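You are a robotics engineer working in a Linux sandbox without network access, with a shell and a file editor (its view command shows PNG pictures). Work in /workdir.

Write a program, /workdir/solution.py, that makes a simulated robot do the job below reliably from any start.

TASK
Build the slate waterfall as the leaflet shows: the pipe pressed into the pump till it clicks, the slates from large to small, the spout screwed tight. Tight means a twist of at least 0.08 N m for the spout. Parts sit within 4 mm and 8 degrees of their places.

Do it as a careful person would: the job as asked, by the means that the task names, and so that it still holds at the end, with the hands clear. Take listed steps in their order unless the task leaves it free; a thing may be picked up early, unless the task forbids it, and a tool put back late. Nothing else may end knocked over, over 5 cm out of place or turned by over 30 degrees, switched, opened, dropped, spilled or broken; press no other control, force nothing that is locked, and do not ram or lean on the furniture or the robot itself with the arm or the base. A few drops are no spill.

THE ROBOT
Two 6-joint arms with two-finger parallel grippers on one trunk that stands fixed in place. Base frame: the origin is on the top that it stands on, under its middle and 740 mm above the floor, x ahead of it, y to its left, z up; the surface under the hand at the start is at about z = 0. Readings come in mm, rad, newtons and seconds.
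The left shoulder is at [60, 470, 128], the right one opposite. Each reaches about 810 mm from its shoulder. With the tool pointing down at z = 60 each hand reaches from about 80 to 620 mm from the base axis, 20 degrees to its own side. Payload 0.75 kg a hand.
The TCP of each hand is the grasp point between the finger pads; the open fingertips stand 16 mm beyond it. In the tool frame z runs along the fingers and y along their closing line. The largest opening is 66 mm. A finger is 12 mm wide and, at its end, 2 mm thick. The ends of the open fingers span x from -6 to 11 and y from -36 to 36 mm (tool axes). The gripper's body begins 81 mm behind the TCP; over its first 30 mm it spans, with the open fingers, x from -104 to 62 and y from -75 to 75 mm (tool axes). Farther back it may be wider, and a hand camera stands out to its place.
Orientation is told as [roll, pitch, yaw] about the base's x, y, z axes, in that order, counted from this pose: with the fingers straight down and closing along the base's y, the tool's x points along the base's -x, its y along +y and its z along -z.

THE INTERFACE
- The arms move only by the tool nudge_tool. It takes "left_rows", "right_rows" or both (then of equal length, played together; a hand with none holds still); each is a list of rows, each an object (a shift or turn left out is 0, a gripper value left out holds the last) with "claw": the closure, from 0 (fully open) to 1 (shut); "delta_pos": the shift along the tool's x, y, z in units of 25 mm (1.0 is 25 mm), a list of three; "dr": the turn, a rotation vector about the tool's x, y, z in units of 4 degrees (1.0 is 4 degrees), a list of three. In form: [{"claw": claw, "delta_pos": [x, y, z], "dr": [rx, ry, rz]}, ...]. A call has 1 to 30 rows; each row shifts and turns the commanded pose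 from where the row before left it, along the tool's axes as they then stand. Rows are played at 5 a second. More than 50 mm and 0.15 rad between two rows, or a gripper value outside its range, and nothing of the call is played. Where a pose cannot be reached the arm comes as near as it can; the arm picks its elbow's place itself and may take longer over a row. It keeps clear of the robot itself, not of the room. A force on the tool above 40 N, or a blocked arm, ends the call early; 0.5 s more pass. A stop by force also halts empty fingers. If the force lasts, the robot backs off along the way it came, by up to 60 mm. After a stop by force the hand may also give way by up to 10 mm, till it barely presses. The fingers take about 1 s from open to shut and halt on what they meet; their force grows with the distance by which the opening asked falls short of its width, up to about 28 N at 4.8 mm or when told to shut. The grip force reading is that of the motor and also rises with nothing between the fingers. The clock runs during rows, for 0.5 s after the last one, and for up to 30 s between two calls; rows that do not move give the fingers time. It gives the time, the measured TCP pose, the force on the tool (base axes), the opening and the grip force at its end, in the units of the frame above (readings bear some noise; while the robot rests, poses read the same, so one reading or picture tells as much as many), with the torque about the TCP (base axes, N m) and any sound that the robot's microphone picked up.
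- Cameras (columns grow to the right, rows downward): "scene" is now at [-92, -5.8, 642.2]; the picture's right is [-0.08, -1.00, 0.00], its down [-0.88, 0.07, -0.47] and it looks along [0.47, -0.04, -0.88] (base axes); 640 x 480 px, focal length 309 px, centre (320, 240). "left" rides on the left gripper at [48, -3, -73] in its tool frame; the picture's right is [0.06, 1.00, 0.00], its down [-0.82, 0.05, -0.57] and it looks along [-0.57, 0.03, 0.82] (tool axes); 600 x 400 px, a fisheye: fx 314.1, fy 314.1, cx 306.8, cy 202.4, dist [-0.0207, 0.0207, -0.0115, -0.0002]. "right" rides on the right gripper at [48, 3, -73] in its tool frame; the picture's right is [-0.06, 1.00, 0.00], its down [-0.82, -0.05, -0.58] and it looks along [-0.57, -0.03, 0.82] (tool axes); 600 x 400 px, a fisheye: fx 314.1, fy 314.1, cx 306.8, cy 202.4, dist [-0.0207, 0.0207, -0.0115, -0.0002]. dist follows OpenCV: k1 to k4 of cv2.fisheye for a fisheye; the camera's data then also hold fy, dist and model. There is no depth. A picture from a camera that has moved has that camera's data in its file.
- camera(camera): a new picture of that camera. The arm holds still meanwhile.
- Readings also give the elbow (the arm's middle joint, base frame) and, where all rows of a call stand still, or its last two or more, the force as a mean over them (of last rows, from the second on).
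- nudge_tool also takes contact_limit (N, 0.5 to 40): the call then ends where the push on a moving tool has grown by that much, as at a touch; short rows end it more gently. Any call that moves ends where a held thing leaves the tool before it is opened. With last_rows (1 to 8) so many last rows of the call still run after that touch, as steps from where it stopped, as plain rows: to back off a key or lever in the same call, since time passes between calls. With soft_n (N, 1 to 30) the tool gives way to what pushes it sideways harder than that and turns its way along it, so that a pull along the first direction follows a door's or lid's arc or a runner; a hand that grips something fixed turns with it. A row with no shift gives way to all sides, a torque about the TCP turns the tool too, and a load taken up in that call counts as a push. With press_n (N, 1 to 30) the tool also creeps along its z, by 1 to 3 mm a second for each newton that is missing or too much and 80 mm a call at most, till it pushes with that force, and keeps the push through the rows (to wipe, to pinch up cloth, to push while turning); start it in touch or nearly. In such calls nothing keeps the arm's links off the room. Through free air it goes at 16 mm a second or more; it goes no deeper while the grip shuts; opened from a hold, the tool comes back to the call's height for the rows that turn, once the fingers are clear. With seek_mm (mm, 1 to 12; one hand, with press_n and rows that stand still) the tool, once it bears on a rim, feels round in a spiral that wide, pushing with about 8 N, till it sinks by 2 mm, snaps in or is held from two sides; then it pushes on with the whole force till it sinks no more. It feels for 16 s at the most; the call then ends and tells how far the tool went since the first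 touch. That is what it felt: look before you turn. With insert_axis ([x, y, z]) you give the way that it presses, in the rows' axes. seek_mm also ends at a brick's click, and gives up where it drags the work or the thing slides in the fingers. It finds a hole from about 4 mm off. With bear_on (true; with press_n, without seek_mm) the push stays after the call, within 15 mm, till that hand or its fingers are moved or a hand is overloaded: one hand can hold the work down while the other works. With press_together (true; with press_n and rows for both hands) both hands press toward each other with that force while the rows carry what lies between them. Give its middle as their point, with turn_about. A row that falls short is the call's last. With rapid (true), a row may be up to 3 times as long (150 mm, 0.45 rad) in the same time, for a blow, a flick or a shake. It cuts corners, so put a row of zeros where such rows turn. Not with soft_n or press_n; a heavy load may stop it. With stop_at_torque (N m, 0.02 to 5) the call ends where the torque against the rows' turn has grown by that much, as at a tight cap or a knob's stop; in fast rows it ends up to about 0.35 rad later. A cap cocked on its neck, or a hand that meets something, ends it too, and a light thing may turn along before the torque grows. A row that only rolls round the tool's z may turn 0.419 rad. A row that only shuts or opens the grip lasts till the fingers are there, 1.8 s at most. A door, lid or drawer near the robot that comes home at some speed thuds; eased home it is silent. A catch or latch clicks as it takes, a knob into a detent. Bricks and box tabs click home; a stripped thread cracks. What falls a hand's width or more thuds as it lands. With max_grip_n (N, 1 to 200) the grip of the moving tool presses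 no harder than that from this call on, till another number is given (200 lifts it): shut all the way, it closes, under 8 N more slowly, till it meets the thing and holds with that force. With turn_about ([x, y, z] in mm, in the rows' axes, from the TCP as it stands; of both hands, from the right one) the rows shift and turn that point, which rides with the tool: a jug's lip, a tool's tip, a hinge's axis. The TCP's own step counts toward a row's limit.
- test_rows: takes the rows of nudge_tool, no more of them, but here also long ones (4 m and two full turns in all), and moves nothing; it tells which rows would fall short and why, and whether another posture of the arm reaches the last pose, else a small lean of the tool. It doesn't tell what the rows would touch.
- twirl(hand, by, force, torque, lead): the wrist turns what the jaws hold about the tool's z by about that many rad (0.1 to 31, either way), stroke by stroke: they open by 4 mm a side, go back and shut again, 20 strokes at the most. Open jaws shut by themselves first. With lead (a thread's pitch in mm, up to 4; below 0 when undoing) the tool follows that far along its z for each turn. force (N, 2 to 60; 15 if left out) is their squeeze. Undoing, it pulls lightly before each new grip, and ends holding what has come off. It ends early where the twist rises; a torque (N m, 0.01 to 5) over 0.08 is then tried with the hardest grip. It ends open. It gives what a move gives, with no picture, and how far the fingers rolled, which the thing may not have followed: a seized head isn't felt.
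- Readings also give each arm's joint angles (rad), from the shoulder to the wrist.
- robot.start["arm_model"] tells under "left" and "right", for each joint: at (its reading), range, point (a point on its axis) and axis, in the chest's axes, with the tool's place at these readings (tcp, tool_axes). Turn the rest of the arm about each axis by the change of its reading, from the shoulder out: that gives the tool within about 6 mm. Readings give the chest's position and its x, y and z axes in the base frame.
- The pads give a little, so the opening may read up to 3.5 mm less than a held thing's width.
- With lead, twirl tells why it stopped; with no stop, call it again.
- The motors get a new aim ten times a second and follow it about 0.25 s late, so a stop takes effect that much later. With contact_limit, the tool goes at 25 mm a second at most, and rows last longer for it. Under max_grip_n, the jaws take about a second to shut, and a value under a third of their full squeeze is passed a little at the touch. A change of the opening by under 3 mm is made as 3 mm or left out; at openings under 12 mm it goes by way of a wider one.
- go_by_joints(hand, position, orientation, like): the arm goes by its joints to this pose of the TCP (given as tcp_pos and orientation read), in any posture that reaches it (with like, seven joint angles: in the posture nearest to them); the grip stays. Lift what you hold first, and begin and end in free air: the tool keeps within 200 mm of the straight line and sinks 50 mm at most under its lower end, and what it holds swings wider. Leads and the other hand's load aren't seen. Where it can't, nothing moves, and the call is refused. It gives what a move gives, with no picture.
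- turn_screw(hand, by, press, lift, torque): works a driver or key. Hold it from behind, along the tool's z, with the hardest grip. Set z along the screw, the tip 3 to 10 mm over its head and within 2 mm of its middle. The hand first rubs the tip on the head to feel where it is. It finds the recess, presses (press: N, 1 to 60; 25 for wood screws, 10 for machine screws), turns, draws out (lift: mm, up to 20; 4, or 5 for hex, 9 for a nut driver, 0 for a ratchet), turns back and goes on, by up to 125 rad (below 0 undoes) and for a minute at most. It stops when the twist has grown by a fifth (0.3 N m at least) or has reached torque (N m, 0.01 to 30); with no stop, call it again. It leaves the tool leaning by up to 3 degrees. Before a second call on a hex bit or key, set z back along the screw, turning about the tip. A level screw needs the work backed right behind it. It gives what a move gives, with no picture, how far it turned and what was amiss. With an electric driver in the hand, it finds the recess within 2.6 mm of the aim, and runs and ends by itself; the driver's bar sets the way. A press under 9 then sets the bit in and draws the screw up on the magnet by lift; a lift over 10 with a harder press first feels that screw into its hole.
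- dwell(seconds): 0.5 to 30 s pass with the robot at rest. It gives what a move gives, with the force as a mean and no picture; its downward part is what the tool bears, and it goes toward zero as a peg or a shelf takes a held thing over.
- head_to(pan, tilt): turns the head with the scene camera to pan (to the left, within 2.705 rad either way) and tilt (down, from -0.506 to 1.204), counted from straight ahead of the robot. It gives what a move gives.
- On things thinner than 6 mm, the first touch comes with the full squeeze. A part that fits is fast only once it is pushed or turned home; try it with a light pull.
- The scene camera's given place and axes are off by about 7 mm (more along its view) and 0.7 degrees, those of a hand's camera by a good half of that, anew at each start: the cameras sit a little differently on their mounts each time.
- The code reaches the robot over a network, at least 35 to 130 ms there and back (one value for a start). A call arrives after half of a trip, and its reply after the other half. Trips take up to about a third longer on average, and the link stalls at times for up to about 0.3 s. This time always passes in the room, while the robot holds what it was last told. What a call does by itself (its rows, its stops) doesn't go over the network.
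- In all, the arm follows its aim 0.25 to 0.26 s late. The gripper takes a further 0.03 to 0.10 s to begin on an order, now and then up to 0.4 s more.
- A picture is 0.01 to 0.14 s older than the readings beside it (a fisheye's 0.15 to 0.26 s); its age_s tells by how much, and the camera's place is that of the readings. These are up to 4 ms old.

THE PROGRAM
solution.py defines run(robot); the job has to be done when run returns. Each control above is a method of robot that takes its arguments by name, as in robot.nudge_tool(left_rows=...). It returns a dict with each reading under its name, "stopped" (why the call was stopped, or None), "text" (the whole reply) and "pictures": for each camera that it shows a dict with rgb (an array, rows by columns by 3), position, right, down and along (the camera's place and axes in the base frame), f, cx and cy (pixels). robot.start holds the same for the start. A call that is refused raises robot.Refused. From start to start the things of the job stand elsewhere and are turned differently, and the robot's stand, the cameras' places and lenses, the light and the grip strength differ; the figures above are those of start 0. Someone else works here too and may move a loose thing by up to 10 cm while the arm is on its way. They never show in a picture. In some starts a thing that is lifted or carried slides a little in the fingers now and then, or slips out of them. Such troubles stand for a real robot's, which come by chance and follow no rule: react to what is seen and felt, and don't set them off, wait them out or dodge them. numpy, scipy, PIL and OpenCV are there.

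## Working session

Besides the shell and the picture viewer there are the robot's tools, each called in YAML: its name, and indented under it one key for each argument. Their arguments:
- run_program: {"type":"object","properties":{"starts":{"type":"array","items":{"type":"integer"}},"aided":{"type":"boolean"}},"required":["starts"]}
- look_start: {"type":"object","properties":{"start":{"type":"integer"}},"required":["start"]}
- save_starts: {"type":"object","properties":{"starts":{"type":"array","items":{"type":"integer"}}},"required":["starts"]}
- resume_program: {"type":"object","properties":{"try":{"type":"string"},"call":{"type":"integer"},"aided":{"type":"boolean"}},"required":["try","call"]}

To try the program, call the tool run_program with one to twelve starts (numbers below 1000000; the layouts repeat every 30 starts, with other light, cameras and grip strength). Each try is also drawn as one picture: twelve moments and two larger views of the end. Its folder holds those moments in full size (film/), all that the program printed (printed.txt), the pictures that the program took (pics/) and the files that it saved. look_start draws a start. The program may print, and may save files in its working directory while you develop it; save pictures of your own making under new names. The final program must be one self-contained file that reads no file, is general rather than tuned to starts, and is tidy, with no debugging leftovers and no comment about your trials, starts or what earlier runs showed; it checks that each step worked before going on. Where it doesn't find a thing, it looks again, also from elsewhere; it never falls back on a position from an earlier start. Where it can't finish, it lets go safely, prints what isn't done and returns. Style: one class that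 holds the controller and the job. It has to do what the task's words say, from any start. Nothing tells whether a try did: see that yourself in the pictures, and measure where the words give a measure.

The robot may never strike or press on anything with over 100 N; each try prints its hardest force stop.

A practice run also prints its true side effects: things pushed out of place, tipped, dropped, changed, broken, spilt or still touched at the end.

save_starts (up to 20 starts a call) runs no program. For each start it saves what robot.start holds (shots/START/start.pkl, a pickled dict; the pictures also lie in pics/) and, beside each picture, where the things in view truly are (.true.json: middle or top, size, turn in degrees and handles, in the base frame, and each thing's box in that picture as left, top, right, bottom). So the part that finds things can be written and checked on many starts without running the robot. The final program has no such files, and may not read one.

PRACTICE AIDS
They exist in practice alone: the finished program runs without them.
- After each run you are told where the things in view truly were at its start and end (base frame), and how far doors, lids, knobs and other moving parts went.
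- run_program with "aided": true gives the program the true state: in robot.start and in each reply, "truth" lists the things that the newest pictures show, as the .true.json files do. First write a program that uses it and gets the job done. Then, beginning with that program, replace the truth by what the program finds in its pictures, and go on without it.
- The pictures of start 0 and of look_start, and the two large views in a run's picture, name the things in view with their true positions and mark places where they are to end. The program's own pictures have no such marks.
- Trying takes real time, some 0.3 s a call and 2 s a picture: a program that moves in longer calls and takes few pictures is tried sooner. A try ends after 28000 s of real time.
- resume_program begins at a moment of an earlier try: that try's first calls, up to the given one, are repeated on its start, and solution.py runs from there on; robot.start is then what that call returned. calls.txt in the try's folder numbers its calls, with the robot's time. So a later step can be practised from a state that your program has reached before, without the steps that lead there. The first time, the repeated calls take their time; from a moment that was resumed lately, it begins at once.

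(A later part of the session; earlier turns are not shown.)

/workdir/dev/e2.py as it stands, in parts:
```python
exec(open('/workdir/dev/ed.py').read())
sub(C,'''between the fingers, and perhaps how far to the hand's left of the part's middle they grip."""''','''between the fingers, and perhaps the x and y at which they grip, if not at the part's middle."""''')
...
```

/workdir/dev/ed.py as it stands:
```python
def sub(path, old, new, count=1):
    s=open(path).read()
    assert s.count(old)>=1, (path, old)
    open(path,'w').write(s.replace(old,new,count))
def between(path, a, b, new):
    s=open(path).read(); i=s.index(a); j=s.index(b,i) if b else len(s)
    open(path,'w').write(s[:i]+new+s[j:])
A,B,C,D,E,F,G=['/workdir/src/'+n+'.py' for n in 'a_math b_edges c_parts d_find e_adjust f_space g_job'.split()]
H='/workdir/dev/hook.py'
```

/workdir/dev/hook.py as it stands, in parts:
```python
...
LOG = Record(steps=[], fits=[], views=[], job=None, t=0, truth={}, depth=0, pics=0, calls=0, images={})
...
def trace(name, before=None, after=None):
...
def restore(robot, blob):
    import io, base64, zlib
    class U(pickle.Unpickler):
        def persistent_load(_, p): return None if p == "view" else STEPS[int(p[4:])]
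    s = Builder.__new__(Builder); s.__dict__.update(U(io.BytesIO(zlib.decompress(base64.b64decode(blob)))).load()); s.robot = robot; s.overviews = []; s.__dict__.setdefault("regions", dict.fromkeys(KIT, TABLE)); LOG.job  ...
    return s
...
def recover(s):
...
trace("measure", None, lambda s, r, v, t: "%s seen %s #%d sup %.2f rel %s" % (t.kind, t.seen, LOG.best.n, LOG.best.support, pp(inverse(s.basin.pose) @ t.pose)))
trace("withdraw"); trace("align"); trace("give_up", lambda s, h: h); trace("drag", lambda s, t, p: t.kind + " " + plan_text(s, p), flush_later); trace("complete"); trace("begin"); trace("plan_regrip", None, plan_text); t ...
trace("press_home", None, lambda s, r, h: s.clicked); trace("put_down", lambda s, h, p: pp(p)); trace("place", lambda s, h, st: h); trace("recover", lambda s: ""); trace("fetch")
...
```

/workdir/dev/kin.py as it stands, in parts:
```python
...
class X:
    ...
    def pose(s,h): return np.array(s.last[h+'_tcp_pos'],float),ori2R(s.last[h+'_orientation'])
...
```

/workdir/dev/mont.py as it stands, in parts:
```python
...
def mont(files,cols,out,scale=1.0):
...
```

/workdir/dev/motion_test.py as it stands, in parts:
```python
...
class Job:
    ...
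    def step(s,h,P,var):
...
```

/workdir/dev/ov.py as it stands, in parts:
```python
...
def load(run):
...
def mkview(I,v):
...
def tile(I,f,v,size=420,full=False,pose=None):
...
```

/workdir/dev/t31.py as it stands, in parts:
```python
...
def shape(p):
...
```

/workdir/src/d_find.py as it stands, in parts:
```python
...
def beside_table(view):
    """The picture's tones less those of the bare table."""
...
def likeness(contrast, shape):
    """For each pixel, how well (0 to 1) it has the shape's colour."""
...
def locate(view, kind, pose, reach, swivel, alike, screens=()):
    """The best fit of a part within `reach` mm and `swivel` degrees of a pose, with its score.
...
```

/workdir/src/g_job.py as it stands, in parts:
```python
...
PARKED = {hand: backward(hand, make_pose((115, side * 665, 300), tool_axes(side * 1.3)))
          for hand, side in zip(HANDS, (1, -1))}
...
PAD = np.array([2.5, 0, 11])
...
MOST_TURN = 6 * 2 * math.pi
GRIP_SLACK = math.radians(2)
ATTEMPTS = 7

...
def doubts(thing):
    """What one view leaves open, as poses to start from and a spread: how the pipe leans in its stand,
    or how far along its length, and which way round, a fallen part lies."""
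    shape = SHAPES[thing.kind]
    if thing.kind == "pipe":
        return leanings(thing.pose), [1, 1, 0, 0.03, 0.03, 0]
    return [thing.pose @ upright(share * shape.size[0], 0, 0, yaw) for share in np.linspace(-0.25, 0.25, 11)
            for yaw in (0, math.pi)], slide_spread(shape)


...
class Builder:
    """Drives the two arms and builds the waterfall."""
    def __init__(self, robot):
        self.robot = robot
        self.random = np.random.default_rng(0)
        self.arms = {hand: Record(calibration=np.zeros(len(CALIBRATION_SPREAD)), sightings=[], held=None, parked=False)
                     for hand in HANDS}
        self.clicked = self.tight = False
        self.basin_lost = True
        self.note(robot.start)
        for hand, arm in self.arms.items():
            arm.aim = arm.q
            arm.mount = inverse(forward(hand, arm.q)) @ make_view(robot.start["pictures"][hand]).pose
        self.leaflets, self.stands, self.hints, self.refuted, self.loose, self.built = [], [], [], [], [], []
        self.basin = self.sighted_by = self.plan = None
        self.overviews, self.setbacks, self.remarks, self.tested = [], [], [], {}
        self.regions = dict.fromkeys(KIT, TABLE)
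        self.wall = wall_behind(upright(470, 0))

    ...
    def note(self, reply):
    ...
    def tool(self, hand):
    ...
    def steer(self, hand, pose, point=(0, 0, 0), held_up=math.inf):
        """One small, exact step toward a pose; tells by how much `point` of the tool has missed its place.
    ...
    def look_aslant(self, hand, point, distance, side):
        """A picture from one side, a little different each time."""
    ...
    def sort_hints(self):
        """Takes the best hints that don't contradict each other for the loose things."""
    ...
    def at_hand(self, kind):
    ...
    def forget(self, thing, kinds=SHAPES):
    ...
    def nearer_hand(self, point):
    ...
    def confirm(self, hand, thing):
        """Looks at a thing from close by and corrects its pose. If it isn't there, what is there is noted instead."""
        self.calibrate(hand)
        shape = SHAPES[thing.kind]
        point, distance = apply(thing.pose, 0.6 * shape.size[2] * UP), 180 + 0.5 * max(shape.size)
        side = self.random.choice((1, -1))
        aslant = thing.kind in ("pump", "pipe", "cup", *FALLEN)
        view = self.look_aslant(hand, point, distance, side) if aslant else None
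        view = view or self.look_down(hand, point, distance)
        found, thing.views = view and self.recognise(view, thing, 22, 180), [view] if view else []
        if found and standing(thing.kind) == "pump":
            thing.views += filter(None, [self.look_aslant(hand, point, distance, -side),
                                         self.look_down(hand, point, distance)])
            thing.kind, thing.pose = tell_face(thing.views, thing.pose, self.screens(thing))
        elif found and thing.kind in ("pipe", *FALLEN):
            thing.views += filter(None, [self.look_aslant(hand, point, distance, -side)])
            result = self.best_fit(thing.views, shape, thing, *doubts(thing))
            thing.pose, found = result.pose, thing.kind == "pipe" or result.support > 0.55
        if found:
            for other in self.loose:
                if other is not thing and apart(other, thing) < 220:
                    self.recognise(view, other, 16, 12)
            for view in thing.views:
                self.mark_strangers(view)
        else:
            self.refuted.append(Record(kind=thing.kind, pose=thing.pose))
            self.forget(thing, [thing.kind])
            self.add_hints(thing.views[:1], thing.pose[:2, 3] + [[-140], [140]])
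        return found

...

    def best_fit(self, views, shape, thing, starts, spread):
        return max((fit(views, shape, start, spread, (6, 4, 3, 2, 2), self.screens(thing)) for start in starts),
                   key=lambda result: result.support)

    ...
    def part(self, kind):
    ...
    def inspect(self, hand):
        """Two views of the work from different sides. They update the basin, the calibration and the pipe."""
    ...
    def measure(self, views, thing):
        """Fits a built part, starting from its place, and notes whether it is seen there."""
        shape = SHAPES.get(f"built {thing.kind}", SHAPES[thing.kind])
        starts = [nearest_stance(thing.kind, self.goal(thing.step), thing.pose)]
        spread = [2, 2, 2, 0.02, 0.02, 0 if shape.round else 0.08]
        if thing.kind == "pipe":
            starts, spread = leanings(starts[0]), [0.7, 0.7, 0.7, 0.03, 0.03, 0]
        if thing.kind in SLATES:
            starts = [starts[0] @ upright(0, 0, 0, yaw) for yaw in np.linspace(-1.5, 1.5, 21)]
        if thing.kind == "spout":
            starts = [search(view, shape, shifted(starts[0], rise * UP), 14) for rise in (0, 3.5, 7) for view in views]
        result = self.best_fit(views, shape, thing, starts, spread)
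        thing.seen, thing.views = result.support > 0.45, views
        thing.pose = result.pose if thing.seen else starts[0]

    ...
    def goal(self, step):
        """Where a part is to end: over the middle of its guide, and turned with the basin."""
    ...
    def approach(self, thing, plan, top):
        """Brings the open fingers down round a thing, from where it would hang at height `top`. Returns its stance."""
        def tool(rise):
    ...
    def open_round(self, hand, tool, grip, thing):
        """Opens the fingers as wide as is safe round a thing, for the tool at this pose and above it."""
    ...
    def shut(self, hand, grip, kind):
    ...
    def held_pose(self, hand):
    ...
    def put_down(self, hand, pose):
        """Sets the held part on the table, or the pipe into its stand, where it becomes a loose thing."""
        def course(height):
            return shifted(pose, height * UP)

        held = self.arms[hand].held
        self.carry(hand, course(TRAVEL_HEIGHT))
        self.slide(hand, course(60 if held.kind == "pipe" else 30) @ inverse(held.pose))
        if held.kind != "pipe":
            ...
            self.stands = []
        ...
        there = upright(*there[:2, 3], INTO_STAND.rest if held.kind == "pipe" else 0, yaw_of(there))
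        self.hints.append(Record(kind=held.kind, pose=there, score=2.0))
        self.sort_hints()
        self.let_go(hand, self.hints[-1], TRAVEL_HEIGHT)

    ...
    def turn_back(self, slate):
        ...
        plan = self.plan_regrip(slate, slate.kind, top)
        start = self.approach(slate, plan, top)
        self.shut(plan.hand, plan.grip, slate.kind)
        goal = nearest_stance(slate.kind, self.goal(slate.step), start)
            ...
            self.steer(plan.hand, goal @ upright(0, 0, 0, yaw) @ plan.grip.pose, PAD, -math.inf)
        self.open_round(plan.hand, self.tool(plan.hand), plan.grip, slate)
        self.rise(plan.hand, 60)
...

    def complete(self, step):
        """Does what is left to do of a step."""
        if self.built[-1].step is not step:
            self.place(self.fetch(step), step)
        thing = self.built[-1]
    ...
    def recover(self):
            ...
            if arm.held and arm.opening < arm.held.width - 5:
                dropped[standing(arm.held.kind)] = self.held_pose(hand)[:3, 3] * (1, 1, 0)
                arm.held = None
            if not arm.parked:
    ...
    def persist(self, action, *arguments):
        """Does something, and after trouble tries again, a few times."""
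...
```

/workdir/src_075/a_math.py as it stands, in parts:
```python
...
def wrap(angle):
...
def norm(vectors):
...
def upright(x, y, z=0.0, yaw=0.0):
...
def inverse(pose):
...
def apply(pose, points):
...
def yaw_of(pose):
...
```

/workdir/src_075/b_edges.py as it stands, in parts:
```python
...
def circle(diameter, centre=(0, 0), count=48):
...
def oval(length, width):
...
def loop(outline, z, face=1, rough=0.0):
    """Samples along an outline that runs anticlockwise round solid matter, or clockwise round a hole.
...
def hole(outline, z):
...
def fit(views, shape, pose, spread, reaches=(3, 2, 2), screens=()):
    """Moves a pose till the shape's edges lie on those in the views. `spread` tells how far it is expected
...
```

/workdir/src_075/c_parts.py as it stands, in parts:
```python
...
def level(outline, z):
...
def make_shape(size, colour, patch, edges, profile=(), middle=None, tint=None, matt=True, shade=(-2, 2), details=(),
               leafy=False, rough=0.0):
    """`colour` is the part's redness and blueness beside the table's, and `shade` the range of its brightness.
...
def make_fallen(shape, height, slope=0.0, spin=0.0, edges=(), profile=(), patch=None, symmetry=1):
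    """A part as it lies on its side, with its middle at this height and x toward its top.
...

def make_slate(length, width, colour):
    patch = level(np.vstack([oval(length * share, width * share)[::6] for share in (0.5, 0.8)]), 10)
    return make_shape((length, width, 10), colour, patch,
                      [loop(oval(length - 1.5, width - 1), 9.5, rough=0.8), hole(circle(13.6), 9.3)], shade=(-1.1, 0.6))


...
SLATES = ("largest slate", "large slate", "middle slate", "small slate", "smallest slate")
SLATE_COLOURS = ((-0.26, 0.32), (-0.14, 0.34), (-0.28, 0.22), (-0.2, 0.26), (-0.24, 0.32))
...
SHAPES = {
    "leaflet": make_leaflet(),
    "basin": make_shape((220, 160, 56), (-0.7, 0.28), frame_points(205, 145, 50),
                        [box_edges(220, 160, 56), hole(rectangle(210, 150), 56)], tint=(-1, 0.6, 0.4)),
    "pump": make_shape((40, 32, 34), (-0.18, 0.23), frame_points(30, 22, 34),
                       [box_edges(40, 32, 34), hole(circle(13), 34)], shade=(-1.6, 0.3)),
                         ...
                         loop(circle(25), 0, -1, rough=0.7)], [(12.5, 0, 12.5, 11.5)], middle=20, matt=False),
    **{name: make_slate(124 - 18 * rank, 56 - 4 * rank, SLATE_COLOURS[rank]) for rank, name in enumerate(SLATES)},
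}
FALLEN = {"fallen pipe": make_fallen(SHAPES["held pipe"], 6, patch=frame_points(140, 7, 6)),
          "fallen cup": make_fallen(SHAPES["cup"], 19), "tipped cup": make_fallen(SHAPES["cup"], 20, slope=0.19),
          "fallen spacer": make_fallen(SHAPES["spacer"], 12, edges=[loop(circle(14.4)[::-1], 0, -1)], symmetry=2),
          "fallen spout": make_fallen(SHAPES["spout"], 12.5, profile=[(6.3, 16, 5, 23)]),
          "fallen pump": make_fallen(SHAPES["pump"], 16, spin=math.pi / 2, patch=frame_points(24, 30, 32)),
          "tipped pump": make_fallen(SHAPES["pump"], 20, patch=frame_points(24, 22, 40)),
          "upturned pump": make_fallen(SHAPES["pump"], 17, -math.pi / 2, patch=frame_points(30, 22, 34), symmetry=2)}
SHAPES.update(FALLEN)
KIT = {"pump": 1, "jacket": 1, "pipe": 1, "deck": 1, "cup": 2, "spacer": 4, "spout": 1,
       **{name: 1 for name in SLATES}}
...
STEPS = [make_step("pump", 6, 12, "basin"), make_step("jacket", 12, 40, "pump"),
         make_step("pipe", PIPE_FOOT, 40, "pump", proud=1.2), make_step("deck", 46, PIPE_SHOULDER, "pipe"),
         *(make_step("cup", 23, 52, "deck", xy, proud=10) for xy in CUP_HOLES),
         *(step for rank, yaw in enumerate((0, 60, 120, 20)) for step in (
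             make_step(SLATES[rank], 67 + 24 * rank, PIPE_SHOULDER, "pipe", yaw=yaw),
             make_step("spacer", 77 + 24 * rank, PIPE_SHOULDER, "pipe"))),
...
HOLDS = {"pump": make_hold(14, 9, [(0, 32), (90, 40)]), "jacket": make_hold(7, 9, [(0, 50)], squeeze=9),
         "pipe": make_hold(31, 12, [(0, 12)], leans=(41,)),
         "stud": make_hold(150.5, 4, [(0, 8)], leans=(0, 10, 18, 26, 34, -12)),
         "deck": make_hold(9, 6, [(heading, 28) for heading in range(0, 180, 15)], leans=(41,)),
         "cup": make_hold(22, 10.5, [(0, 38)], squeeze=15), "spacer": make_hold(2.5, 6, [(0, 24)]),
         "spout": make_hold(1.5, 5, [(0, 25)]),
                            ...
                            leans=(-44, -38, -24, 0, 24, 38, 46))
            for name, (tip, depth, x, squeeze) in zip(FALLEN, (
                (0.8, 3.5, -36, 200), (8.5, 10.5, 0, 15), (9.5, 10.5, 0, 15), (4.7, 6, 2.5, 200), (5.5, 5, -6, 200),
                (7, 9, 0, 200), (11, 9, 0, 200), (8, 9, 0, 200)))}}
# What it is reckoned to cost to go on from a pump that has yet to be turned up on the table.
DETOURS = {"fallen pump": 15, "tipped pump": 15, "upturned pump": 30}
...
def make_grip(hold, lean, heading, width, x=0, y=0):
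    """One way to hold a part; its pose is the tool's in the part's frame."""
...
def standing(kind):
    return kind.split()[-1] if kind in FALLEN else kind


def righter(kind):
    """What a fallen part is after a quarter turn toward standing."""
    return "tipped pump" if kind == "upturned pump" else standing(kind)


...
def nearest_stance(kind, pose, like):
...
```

```bash
cd /workdir; python3 - <<'E'
exec(open('/workdir/dev/ed.py').read())
# --- kit
sub(C,'''def make_slate(length, width, colour):
    patch = level(np.vstack([oval(length * share, width * share)[::6] for share in (0.5, 0.8)]), 10)
    return make_shape((length, width, 10), colour, patch,
                      [loop(oval(length - 1.5, width - 1), 9.5, rough=0.8), hole(circle(13.6), 9.3)], shade=(-1.1, 0.6))
''','''def make_slate(rank, covered=False):
    """A slate's lower edge stands in for its hole where that is covered."""
    length, width = 124 - 18 * rank, 56 - 4 * rank
    patch = level(np.vstack([oval(length * share, width * share)[::6] for share in (0.5, 0.8)]), 10)
    second = loop(oval(length - 1, width - 0.5), 0.5, -1, rough=0.8) if covered else hole(circle(13.6), 9.3)
    return make_shape((length, width, 10), SLATE_COLOURS[rank], patch,
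                      [loop(oval(length - 1.5, width - 1), 9.5, rough=0.8), second], shade=(-1.1, 0.6))
''')
sub(C,'''    **{name: make_slate(124 - 18 * rank, 56 - 4 * rank, SLATE_COLOURS[rank]) for rank, name in enumerate(SLATES)},
''','''    **{name: make_slate(rank) for rank, name in enumerate(SLATES)},
    "built smallest slate": make_slate(4, covered=True),
''')
sub(C,'''          "fallen spout": make_fallen(SHAPES["spout"], 12.5, profile=[(6.3, 16, 5, 23)]),
''','''          **{name: make_fallen(SHAPES["spout"], height, slope, edges=[loop(circle(8.5)[::-1], 0, -1)],
                               profile=[(6.3, 16, 5, 23)])
             for name, height, slope in (("fallen spout", 12.5, 0), ("tipped spout", 11, -0.3))},
''')
sub(C,'''SHAPES.update(FALLEN)
''','''# A leaning spout is one that is set down nearly upright; it settles on its foot.
SHAPES.update({**FALLEN, "leaning spout": make_fallen(SHAPES["spout"], 17.5, slope=1.27)})
''')
sub(C,'''            for name, (tip, depth, x, squeeze) in zip(FALLEN, (
                (0.8, 3.5, -36, 200), (8.5, 10.5, 0, 15), (9.5, 10.5, 0, 15), (4.7, 6, 2.5, 200), (5.5, 5, -6, 200),
                (7, 9, 0, 200), (11, 9, 0, 200), (8, 9, 0, 200)))}}
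''','''            for name, (tip, depth, x, squeeze) in zip([*FALLEN, "leaning spout"], (
                (0.8, 3.5, -36, 200), (8.5, 10.5, 0, 15), (9.5, 10.5, 0, 15), (4.7, 6, 2.5, 200), (5.5, 5, -6, 200),
                (6.5, 5, -6, 200), (7, 9, 0, 200), (11, 9, 0, 200), (8, 9, 0, 200), (4, 5, -2, 200)))}}
''')
sub(C,'''    return kind.split()[-1] if kind in FALLEN else kind
''','''    return kind if kind in KIT else kind.split()[-1]
''')
sub(C,'''    return "tipped pump" if kind == "upturned pump" else standing(kind)
''','''    return {"upturned pump": "tipped pump", "tipped spout": "leaning spout"}.get(kind, standing(kind))
''')
# --- job
sub(G,'''GRIP_SLACK = math.radians(2)
''','')
sub(G,'''        elif found and thing.kind in ("pipe", *FALLEN):
            thing.views += filter(None, [self.look_aslant(hand, point, distance, -side)])
            result = self.best_fit(thing.views, shape, thing, *doubts(thing))
            thing.pose, found = result.pose, thing.kind == "pipe" or result.support > 0.55
''','''        elif found and (thing.kind == "pipe" or len(kinds) > 1):
            thing.views += filter(None, [self.look_aslant(hand, point, distance, -side)])
            found = self.resolve(thing, [] if "pipe" in kinds else kinds)
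''')
sub(G,'''        shape = SHAPES[thing.kind]
        point, distance = apply(thing.pose, 0.6''','''        shape, kinds = SHAPES[thing.kind], [kind for kind in self.regions if standing(kind) == standing(thing.kind)]
        point, distance = apply(thing.pose, 0.6''')
sub(G,'''    def best_fit(self, views, shape, thing, starts, spread):''','''    def resolve(self, thing, kinds):
        """Settles from all of a thing's views what one leaves open, and as which of these kinds it lies."""
        guesses = [thing, *(locate(view, kind, thing.pose, 22, 180, likeness(beside_table(view), SHAPES[kind]))
                            for kind in kinds for view in thing.views)]
        result, thing.kind = max(((self.best_fit(thing.views, SHAPES[guess.kind], thing, *doubts(guess)), guess.kind)
                                  for guess in guesses), key=lambda option: option[0].support)
        thing.pose = result.pose
        return thing.kind == "pipe" or result.support > 0.55

    def best_fit(self, views, shape, thing, starts, spread):''')
sub(G,'''        spread = [2, 2, 2, 0.02, 0.02, 0 if shape.round else 0.08]
        if thing.kind == "pipe":''','''        spread = [2, 2, 2, 0.02, 0.02, 0 if shape.round else 0.3 if thing.kind in SLATES else 0.08]
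        if thing.kind == "pipe":''')
sub(G,'''        thing.seen, thing.views = result.support > 0.45, views
''','''        thing.support, thing.seen, thing.views = result.support, result.support > 0.45, views
''')
sub(G,'''        self.hints.append(Record(kind=held.kind, pose=there, score=2.0))
''','''        self.hints.append(Record(kind=held.kind.removeprefix("leaning "), pose=there, score=2.0))
''')
between(G,'''        start = self.approach(slate, plan, top)
        self.shut(plan.hand, plan.grip, slate.kind)''','''        self.open_round(plan.hand, self.tool(plan.hand), plan.grip, slate)''','''        goal = nearest_stance(slate.kind, self.goal(slate.step), plan.start)
        error = wrap(yaw_of(plan.start) - yaw_of(goal))
        start = yaw_of(self.approach(slate, plan, top)) - yaw_of(goal)
        self.shut(plan.hand, plan.grip, slate.kind)
        for yaw in np.linspace(start, start - error, 5)[1:]:
            self.steer(plan.hand, goal @ upright(0, 0, 0, yaw) @ plan.grip.pose, PAD, -math.inf)
''')
sub(G,'''    def complete(self, step):
        """Does what is left to do of a step."""
        if self.built[-1].step is not step:
''','''    def landed(self, step):
        """Whether a part that has left the fingers over its place has come down there."""
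        point, self.lost_at = self.lost_at, None
        if point is None or norm(point[:2] - self.goal(step)[:2, 3]) > 15:
            return False
        thing = Record(kind=step.kind, pose=self.goal(step), step=step, support=0)
        self.built.append(thing)
        try:
            self.inspect(self.sighted_by or self.nearer_hand(point))
        finally:
            if thing.support < 0.6:
                self.built.pop()
        self.sort_hints()
        return self.built[-1] is thing

    def complete(self, step):
        """Does what is left to do of a step."""
        if self.built[-1].step is not step and not self.landed(step):
''')
sub(G,'''                dropped[standing(arm.held.kind)] = self.held_pose(hand)[:3, 3] * (1, 1, 0)
''','''                dropped[standing(arm.held.kind)] = self.lost_at = self.held_pose(hand)[:3, 3] * (1, 1, 0)
''')
sub(G,'''self.basin = self.sighted_by = self.plan = None''','''self.basin = self.sighted_by = self.plan = self.lost_at = None''')
sub(H,'''s.overviews = []; s.__dict__.setdefault(''','''s.overviews = []; s.__dict__.setdefault("lost_at", None); s.__dict__.setdefault(''')
sub(H,'''trace("withdraw");''','''trace("landed", None, None); trace("resolve", None, lambda s, r, t, k: "%s %s #%d" % (r, t.kind, len(LOG.fits))); trace("withdraw");''')
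E
awk 'length>120' src/*.py; cd dev; cat > t67.py <<'E'
from ov import *
F,I=load('076_start327')
s=Builder.__new__(Builder); s.leaflets=[];s.stands=[];s.loose=[];s.built=[]
ims=[]
for ns in [(958,),(959,962),(1033,1080),(931,935)]:
    Vs=[mkview(I,v) for n in ns for v in F[n]['views']]
    for start in ['spout']:
        t=Record(kind=start,pose=upright(*F[ns[0]]['pose'][:2,3]),views=Vs)
        for ks in (['spout'],['fallen spout'],['tipped spout'],):
            g=Record(kind=ks[0],pose=t.pose,views=Vs); ok=s.resolve(g,ks); r=fit(Vs,SHAPES[g.kind],g.pose,[.1,.1,0,0,0,0],(2,))
            print(ns,g.kind,ok,'%.2f'%r.support,g.pose[:2,3],'%.0f'%math.degrees(yaw_of(g.pose)))
        ok=s.resolve(t,['spout','fallen spout','tipped spout']); r=fit(Vs,SHAPES[t.kind],t.pose,[.1,.1,0,0,0,0],(2,))
        vs=[v for n in ns for v in F[n]['views']]
        ims+=[tile(I,dict(kind=t.kind,pose=t.pose,n=0,who='',support=r.support),(*v[:4],m.uv,m.agree,v[6])) for v,m in zip(vs,r.matches)]
mont(ims,4,'/workdir/view/a.png')
E
python3 t67.py
```

```text
(958,) spout False 0.42 [ 417.67 -454.51] 0
(958,) fallen spout False 0.53 [ 425.41 -450.73] 32
(958,) tipped spout True 0.73 [ 423.23 -452.91] 33
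(959, 962) spout False 0.42 [ 416.69 -456.99] 0
(959, 962) fallen spout False 0.52 [ 425.65 -450.95] 36
(959, 962) tipped spout True 0.78 [ 423.64 -452.92] 32
(1033, 1080) spout False 0.41 [  74.94 -174.33] 0
(1033, 1080) fallen spout False 0.50 [  67.16 -167.81] 121
(1033, 1080) tipped spout True 0.60 [  67.78 -169.45] 123
(931, 935) spout True 0.76 [ 365.44 -491.99] 180
(931, 935) fallen spout False 0.36 [ 366.33 -493.54] -66
(931, 935) tipped spout False 0.39 [ 370.61 -490.99] 4
```

View /workdir/view/a.png

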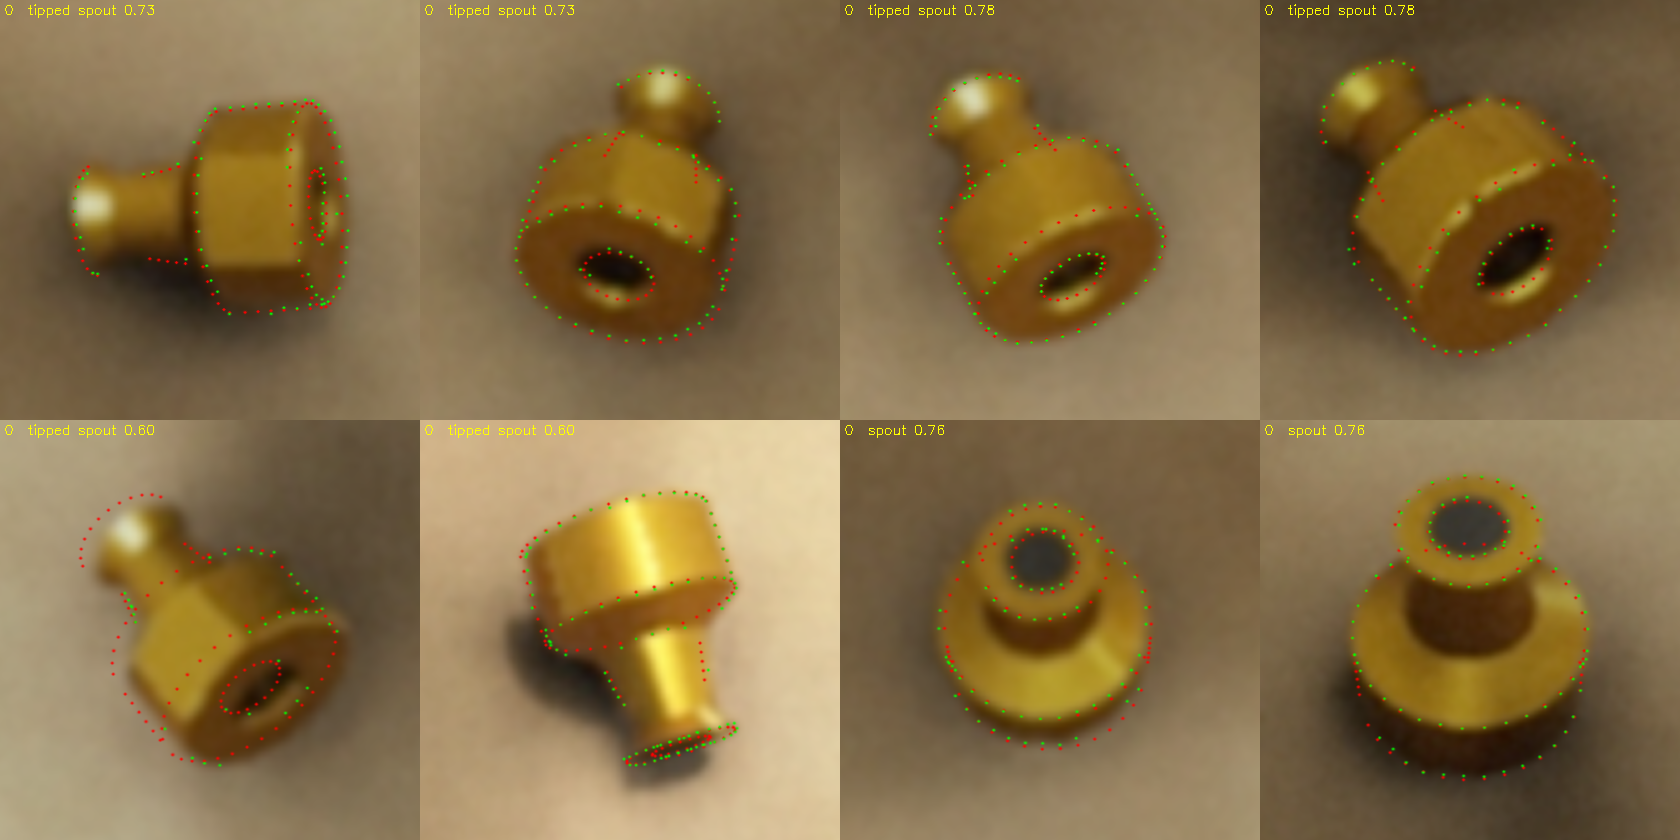

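```bash
cd /workdir; python3 - <<'E'
exec(open('/workdir/dev/ed.py').read())
sub(C,'(6.5, 5, -6, 200)','(6, 5, -6, 200)')
E
cat dev/exp19.py; ls runs/076_start327/ck_* runs/076_start325/ck_* | tr '\n' ' '; awk '$2>=1512 && $2<=1530' runs/076_start327/calls.txt | cut -c1-80; awk '$2>=1410 && $2<=1420' runs/076_start325/calls.txt | cut -c1-80; grep -n "def restore" -A7 dev/hook.py | tail -3 | cut -c150-600
```

```text
def _run(robot):
    s=restore(robot,BLOB); s.setbacks=[]; s.note(robot.start)
    for a in s.arms.values(): a.aim=a.q
    s.rezero('left'); s.survey()
    p=np.array([453.,51,0]); s.forget(Record(pose=upright(*p)))
    s.regions.update({k: TABLE for k in DETOURS}); s.scan(p,'pump')
    roll=make_hold(8,9,[(0,32),(180,32),(90,40),(270,40)],leans=(-44,-38,38,46))
    def force(kind):
        for _ in range(3):
            t=s.find('pump'); print(t.kind, pp(t.pose), tr(t)); best=None
            hold=roll if t.kind=='pump' else HOLDS[t.kind]
            for k in (kind,t.kind):
              for spot in s.free_spots(t,[k]):
                for there in spot:
                    f=s.cheapest(hold,lambda h,g:s.best_pick(h,t,g),lambda h,g:s.best_pick(h,there,rolled(g,t.kind,k)))
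                    if f:
                        f.cost+=s.random.uniform(0,1.5)
                        if best is None or f.cost<best.cost: best=f
                if best: break
              if best: break
            if t.views[0].hand!=best.hand: s.confirm(best.hand,t)
            best.start=nearest_stance(t.kind,t.pose,best.start)
            s.pick(t,best); s.regard_as(best.hand,k); s.put_down(best.hand,best.end); print(' made',k,pp(best.end))
            if k==kind: return
    s.persist(s.complete, STEPS[0]); s.persist(s.complete, STEPS[1]); s.persist(s.withdraw); print(s.remarks)
runs/076_start325/ck_00_54.pkl runs/076_start325/ck_01_112.pkl runs/076_start325/ck_02_210.pkl runs/076_start325/ck_03_301.pkl runs/076_start325/ck_04_415.pkl runs/076_start325/ck_05_529.pkl runs/076_start325/ck_06_581.pkl runs/076_start325/ck_07_666.pkl runs/076_start325/ck_08_754.pkl runs/076_start325/ck_09_823.pkl runs/076_start325/ck_10_890.pkl runs/076_start325/ck_11_986.pkl runs/076_start325/ck_12_1050.pkl runs/076_start327/ck_00_84.pkl runs/076_start327/ck_01_147.pkl runs/076_start327/ck_02_215.pkl runs/076_start327/ck_03_306.pkl runs/076_start327/ck_04_409.pkl runs/076_start327/ck_05_467.pkl runs/076_start327/ck_06_669.pkl runs/076_start327/ck_07_733.pkl runs/076_start327/ck_08_809.pkl runs/076_start327/ck_09_867.pkl runs/076_start327/ck_10_933.pkl runs/076_start327/ck_11_987.pkl runs/076_start327/ck_12_1040.pkl runs/076_start327/ck_13_1115.pkl runs/076_start327/ck_14_1163.pkl runs/076_start327/ck_15_1210.pkl 1224 1512.6 s nudge_tool
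1225 1513.5 s nudge_tool
1226 1514.3 s nudge_tool
1227 1515.5 s nudge_tool
1228 1516.8 s dwell
1229 1519.3 s nudge_tool
1230 1520.5 s nudge_tool
1231 1521.3 s go_by_joints
1232 1525.4 s nudge_tool
1233 1527.0 s nudge_tool
1234 1528.1 s dwell
1235 1528.2 s camera
1089 1410.3 s nudge_tool
1090 1411.1 s nudge_tool
1091 1411.8 s nudge_tool
1092 1412.6 s nudge_tool
1093 1413.9 s nudge_tool
1094 1415.1 s nudge_tool
1095 1416.9 s nudge_tool
1096 1417.7 s go_by_joints
```

```bash
cd /workdir; grep -n "def restore" -A6 dev/hook.py | cut -c1-700 | tail -3; cat > dev/exp20.py <<'E'
def _run(robot):
    s=restore(robot,BLOB); s.setbacks=[]; s.note(robot.start); LOG.job=s
    for a in s.arms.values(): a.aim=a.q; a.parked=np.abs(a.q-PARKED['left' if a is s.arms['left'] else 'right']).max()<0.1
    k=STEPS.index(next(st for st in STEPS if not any(t.step is st for t in s.built))); st=STEPS[k]
    h='right'; a=s.arms[h]; g=make_grip(HOLDS[st.kind],24,*HOLDS[st.kind].ways[0])
    s.forget(max(s.at_hand(st.kind),key=lambda t:t.score))
    a.held=Record(kind=st.kind,pose=inverse(g.pose),width=g.width,grip=g,support=None)
    a.trim=np.zeros((2,6)); s.recover()
    for st in STEPS[k:]: s.persist(s.complete, st)
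    s.persist(s.align, s.part(SLATES[-1])); s.persist(s.withdraw); print(s.remarks)
E
sed -i 's/k=STEPS.index(next(st for st in STEPS if not any(t.step is st for t in s.built)))/k=len(s.built)-1/' dev/exp20.py; ./mkexp runs/076_start327/ck_15_1210.pkl exp20.py
```

```text
84-    s = Builder.__new__(Builder); s.__dict__.update(U(io.BytesIO(zlib.decompress(base64.b64decode(blob)))).load()); s.robot = robot; s.overviews = []; s.__dict__.setdefault("lost_at", None); s.__dict__.setdefault("regions", dict.fromkeys(KIT, TABLE)); LOG.job = s
85-    return s
86-_comp = Builder.complete
runs/076_start327/ck_15_1210.pkl
```

resume_program:
  try: "076_start327"
  call: 1229
  aided: true

```text
start 327: the program ran to its end; ended at 2001 s after 419 calls; force stops 0; side effects: none; picture: runs/077_start327/film.png
truly, at the start (base frame, mm): waterfall basin middle [247.0, -31.0, 28.0], turned -3.0 degrees; cordless pump middle [421.0, 80.0, 17.0], turned 89.0 degrees; filter jacket middle [219.0, 371.0, 13.0], turned -143.0 degrees; basin deck middle [377.0, 305.0, 11.0], turned -88.0 degrees; largest slate middle [120.0, -180.0, 5.0], turned -10.0 degrees; spacer middle [467.0, -400.0, 7.0], turned 117.0 degrees; large slate middle [444.0, -108.0, 5.0], turned -84.0 degrees; spacer middle [233.0, -280.0, 7.0], turned 16.0 degrees; middle slate middle [323.0, -201.0, 5.0], turned 172.0 degrees; spacer middle [390.0, -290.0, 7.0], turned 171.0 degrees; small slate middle [475.0, -485.0, 5.0], turned -151.0 degrees; spacer middle [336.0, -440.0, 7.0], turned -174.0 degrees; smallest slate middle [461.0, -317.0, 5.0], turned 79.0 degrees; plant cup middle [240.0, -413.0, 33.0], turned -154.0 degrees; plant cup middle [391.0, -398.0, 33.0], turned -137.0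 degrees; riser pipe middle [247.0, 262.0, 84.0], turned -103.0 degrees
truly, at the end (base frame, mm): waterfall basin middle [247.0, -31.0, 28.0], turned -3.0 degrees; cordless pump middle [247.0, -31.0, 23.0], turned -5.0 degrees; filter jacket middle [247.0, -31.0, 25.0], turned -3.0 degrees; basin deck middle [247.0, -31.0, 57.0], turned 177.0 degrees; largest slate middle [247.0, -30.0, 72.0], turned -3.0 degrees; spacer middle [246.0, -31.0, 156.0], turned 145.0 degrees; large slate middle [247.0, -30.0, 96.0], turned -123.0 degrees; spacer middle [247.0, -30.0, 84.0], turned -3.0 degrees; middle slate middle [247.0, -31.0, 120.0], turned -63.0 degrees; spacer middle [247.0, -31.0, 132.0], turned -98.0 degrees; small slate middle [247.0, -31.0, 144.0], turned -164.0 degrees; spacer middle [247.0, -31.0, 108.0], turned -45.0 degrees; smallest slate middle [247.0, -31.0, 168.0], turned 86.0 degrees; plant cup middle [167.0, -74.0, 56.0], turned -36.0 degrees; plant cup middle [328.0, 11.0, 56.0], turned -50.0 degrees; riser pipe middle [247.0, -31.0, 105.0], turned -2.0 degrees
[]
rec 2 tests 88 END t=2001 cpu=21 pics=18 mem=212
```

```bash
cd /workdir; grep -v "steps\|stroke\|pipe seen\|deck seen" runs/077_start327/log.txt | cut -c1-170
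```

```text
   0 recover 
1528 install ======== spout
1538 resolve -> True tipped spout #161
1538 confirm -> True right tipped spout (423.1 -453.3 0.0 y32.2 t0.0) 1.80 #160
1538 plan_relay -> right lean -44 w 25 cost 2.6 from (423.1 -453.3 0.0 y32.2 t0.0) to (75.0 -175.0 0.0 y0.0 t0.0)
1538 pick tipped spout right lean -44 w 25 cost 2.6 from (423.1 -453.3 0.0 y32.2 t0.0) to (75.0 -175.0 0.0 y0.0 t0.0)
1563 closely tipped spout joint #162 0.76 alone #163 0.82  moved [-0.1  0.4  1.4] [ 0.   0.  -0.4]
1577 check_hold -> #165 sup 0.80 moved [ 0.5  0.2 -0.7] [0.1 1.8 0.3] at (422.6 -452.6 100.2 y32.2 t1.4) w24.1
1577 pick -> width 24.1
1577 put_down (75.0 -175.0 0.0 y0.0 t0.0)
1585 check_hold -> #166 sup 0.88 moved [-0. -0. -0.] [-0. -0.  0.] at (74.6 -175.8 98.4 y0.2 t0.5) w24.1
1592 lower -> CONTACT 20:-0.4,-1.2,-1.3|1 12:-0.4,-0.8,-0.5|0 6:-0.2,0.3,-0.7|2 2:-0.2,0.1,-0.2|1 -1:0.1,-0.2,1.0|4 -4:0.0,0.2,3.6|11
1608 resolve -> True spout #328
1608 confirm -> True right spout (72.9 -174.8 0.0 y0.2 t0.0) 1.92 #327
1608 pick spout right lean 24 w 25 cost 0.6 from (72.9 -174.8 0.0 y45.2 t0.0) to (241.1 -27.4 180.0 y72.4 t0.0)
1622 closely spout joint #328 0.91 alone #330 0.90  moved [-0.  -0.1  0.1] [0. 0. 0.]
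1636 check_hold -> #332 sup 0.84 moved [0.  0.1 0.1] [ 0.  0. -0.] at (71.6 -175.6 98.8 y45.3 t0.6) w23.8
1636 pick -> width 23.8
1636 place right
1642 check_hold -> #333 sup 0.84 moved [-0. -0. -0.] [ 0. -0.  0.] at (241.6 -27.8 207.4 y72.4 t0.3) w23.8
1642 fit#334 check_guide basin sup 0.97 seen 0.33 n61 moved [-0.9  0.2  0. ] [0. 0. 0.]
1642 fit#335 check_guide pipe sup 0.69 seen 0.25 n27 moved [-0.6 -0.1 -0. ] [0. 0. 0.]
1646 lower -> 208:0.8,-0.2,-2.2|2 202:-1.4,-0.1,-1.2|0 197:0.5,-0.6,0.6|1 193:-0.6,-0.4,-1.0|1 190:-0.3,-0.4,0.6|1
1651 lower -> CONTACT 181:0.3,0.6,-0.8|0 178:-0.6,0.8,2.3|3 175:0.3,1.8,5.2|7
1651 insert -> True rel (1.8 0.2 7.2 y-0.0 t1.0)
1667 measure -> smallest slate seen True #352 sup 0.93 rel (-0.1 0.8 163.8 y88.5 t0.9)
1667 measure -> spout seen True #368 sup 0.86 rel (-0.3 0.8 180.4 y75.0 t0.4)
1667 inspect -> right basin (240.9 -27.6 0.0 y-2.5 t0.0) true waterfall basin [247.0, -31.0, 28.0] y-3
1667 review -> None
1667 plan_regrip -> right lean 24 w 25 cost 2.6 from (240.7 -26.7 180.4 y72.5 t0.4) to False
1676 closely spout joint #369 0.90 alone #372 0.87  moved [-0.2  0.1 -0. ] [0. 0. 0.]
1966 tighten -> True
1980 measure -> smallest slate seen True #390 sup 0.94 rel (-0.2 0.0 163.8 y88.2 t1.0)
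1980 measure -> spout seen True #400 sup 0.85 rel (0.1 0.4 175.5 y75.0 t0.5)
1980 inspect -> right basin (240.7 -27.8 0.0 y-2.6 t0.0) true waterfall basin [247.0, -31.0, 28.0] y-3
1980 review -> None
1992 measure -> smallest slate seen True #424 sup 0.91 rel (-0.1 0.2 163.4 y88.5 t1.0)
1992 measure -> spout seen True #435 sup 0.87 rel (0.0 0.4 175.3 y75.0 t0.2)
1992 inspect -> right basin (240.9 -27.8 -0.0 y-2.6 t0.0) true waterfall basin [247.0, -31.0, 28.0] y-3
1992 review -> None
1992 recover 
```

View /workdir/runs/077_start327/film.png

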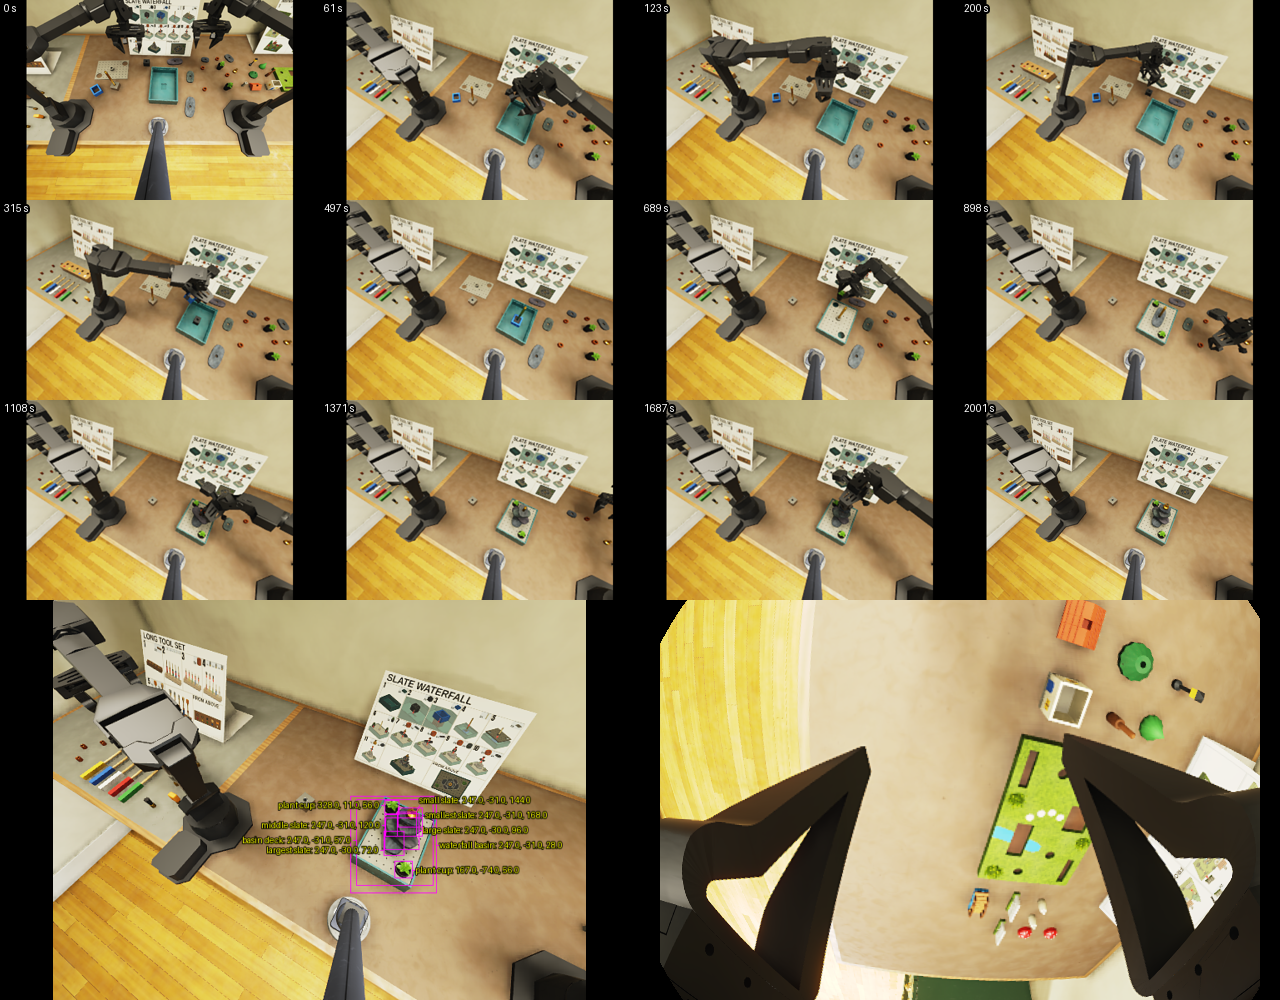

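```bash
cd /workdir && ls && wc -l src/*.py && cat build.sh && cat exp20.py
```

```text
build.sh
dev
final_071.py
lg
mkexp
pics
runs
shots
solution.py
src
src_040
src_049
src_051
src_054
src_055
src_058
src_065
src_070
src_075
st
start0
view
   235 src/a_math.py
   217 src/b_edges.py
   206 src/c_parts.py
   157 src/d_find.py
    59 src/e_adjust.py
   107 src/f_space.py
  1322 src/g_job.py
  2303 total
#!/bin/bash
cd /workdir; cat src/[a-z]_*.py > solution.py; [ "$1" = final ] || cat dev/hook.py >> solution.py; python3 -c "import solution"cat: exp20.py: No such file or directory
```

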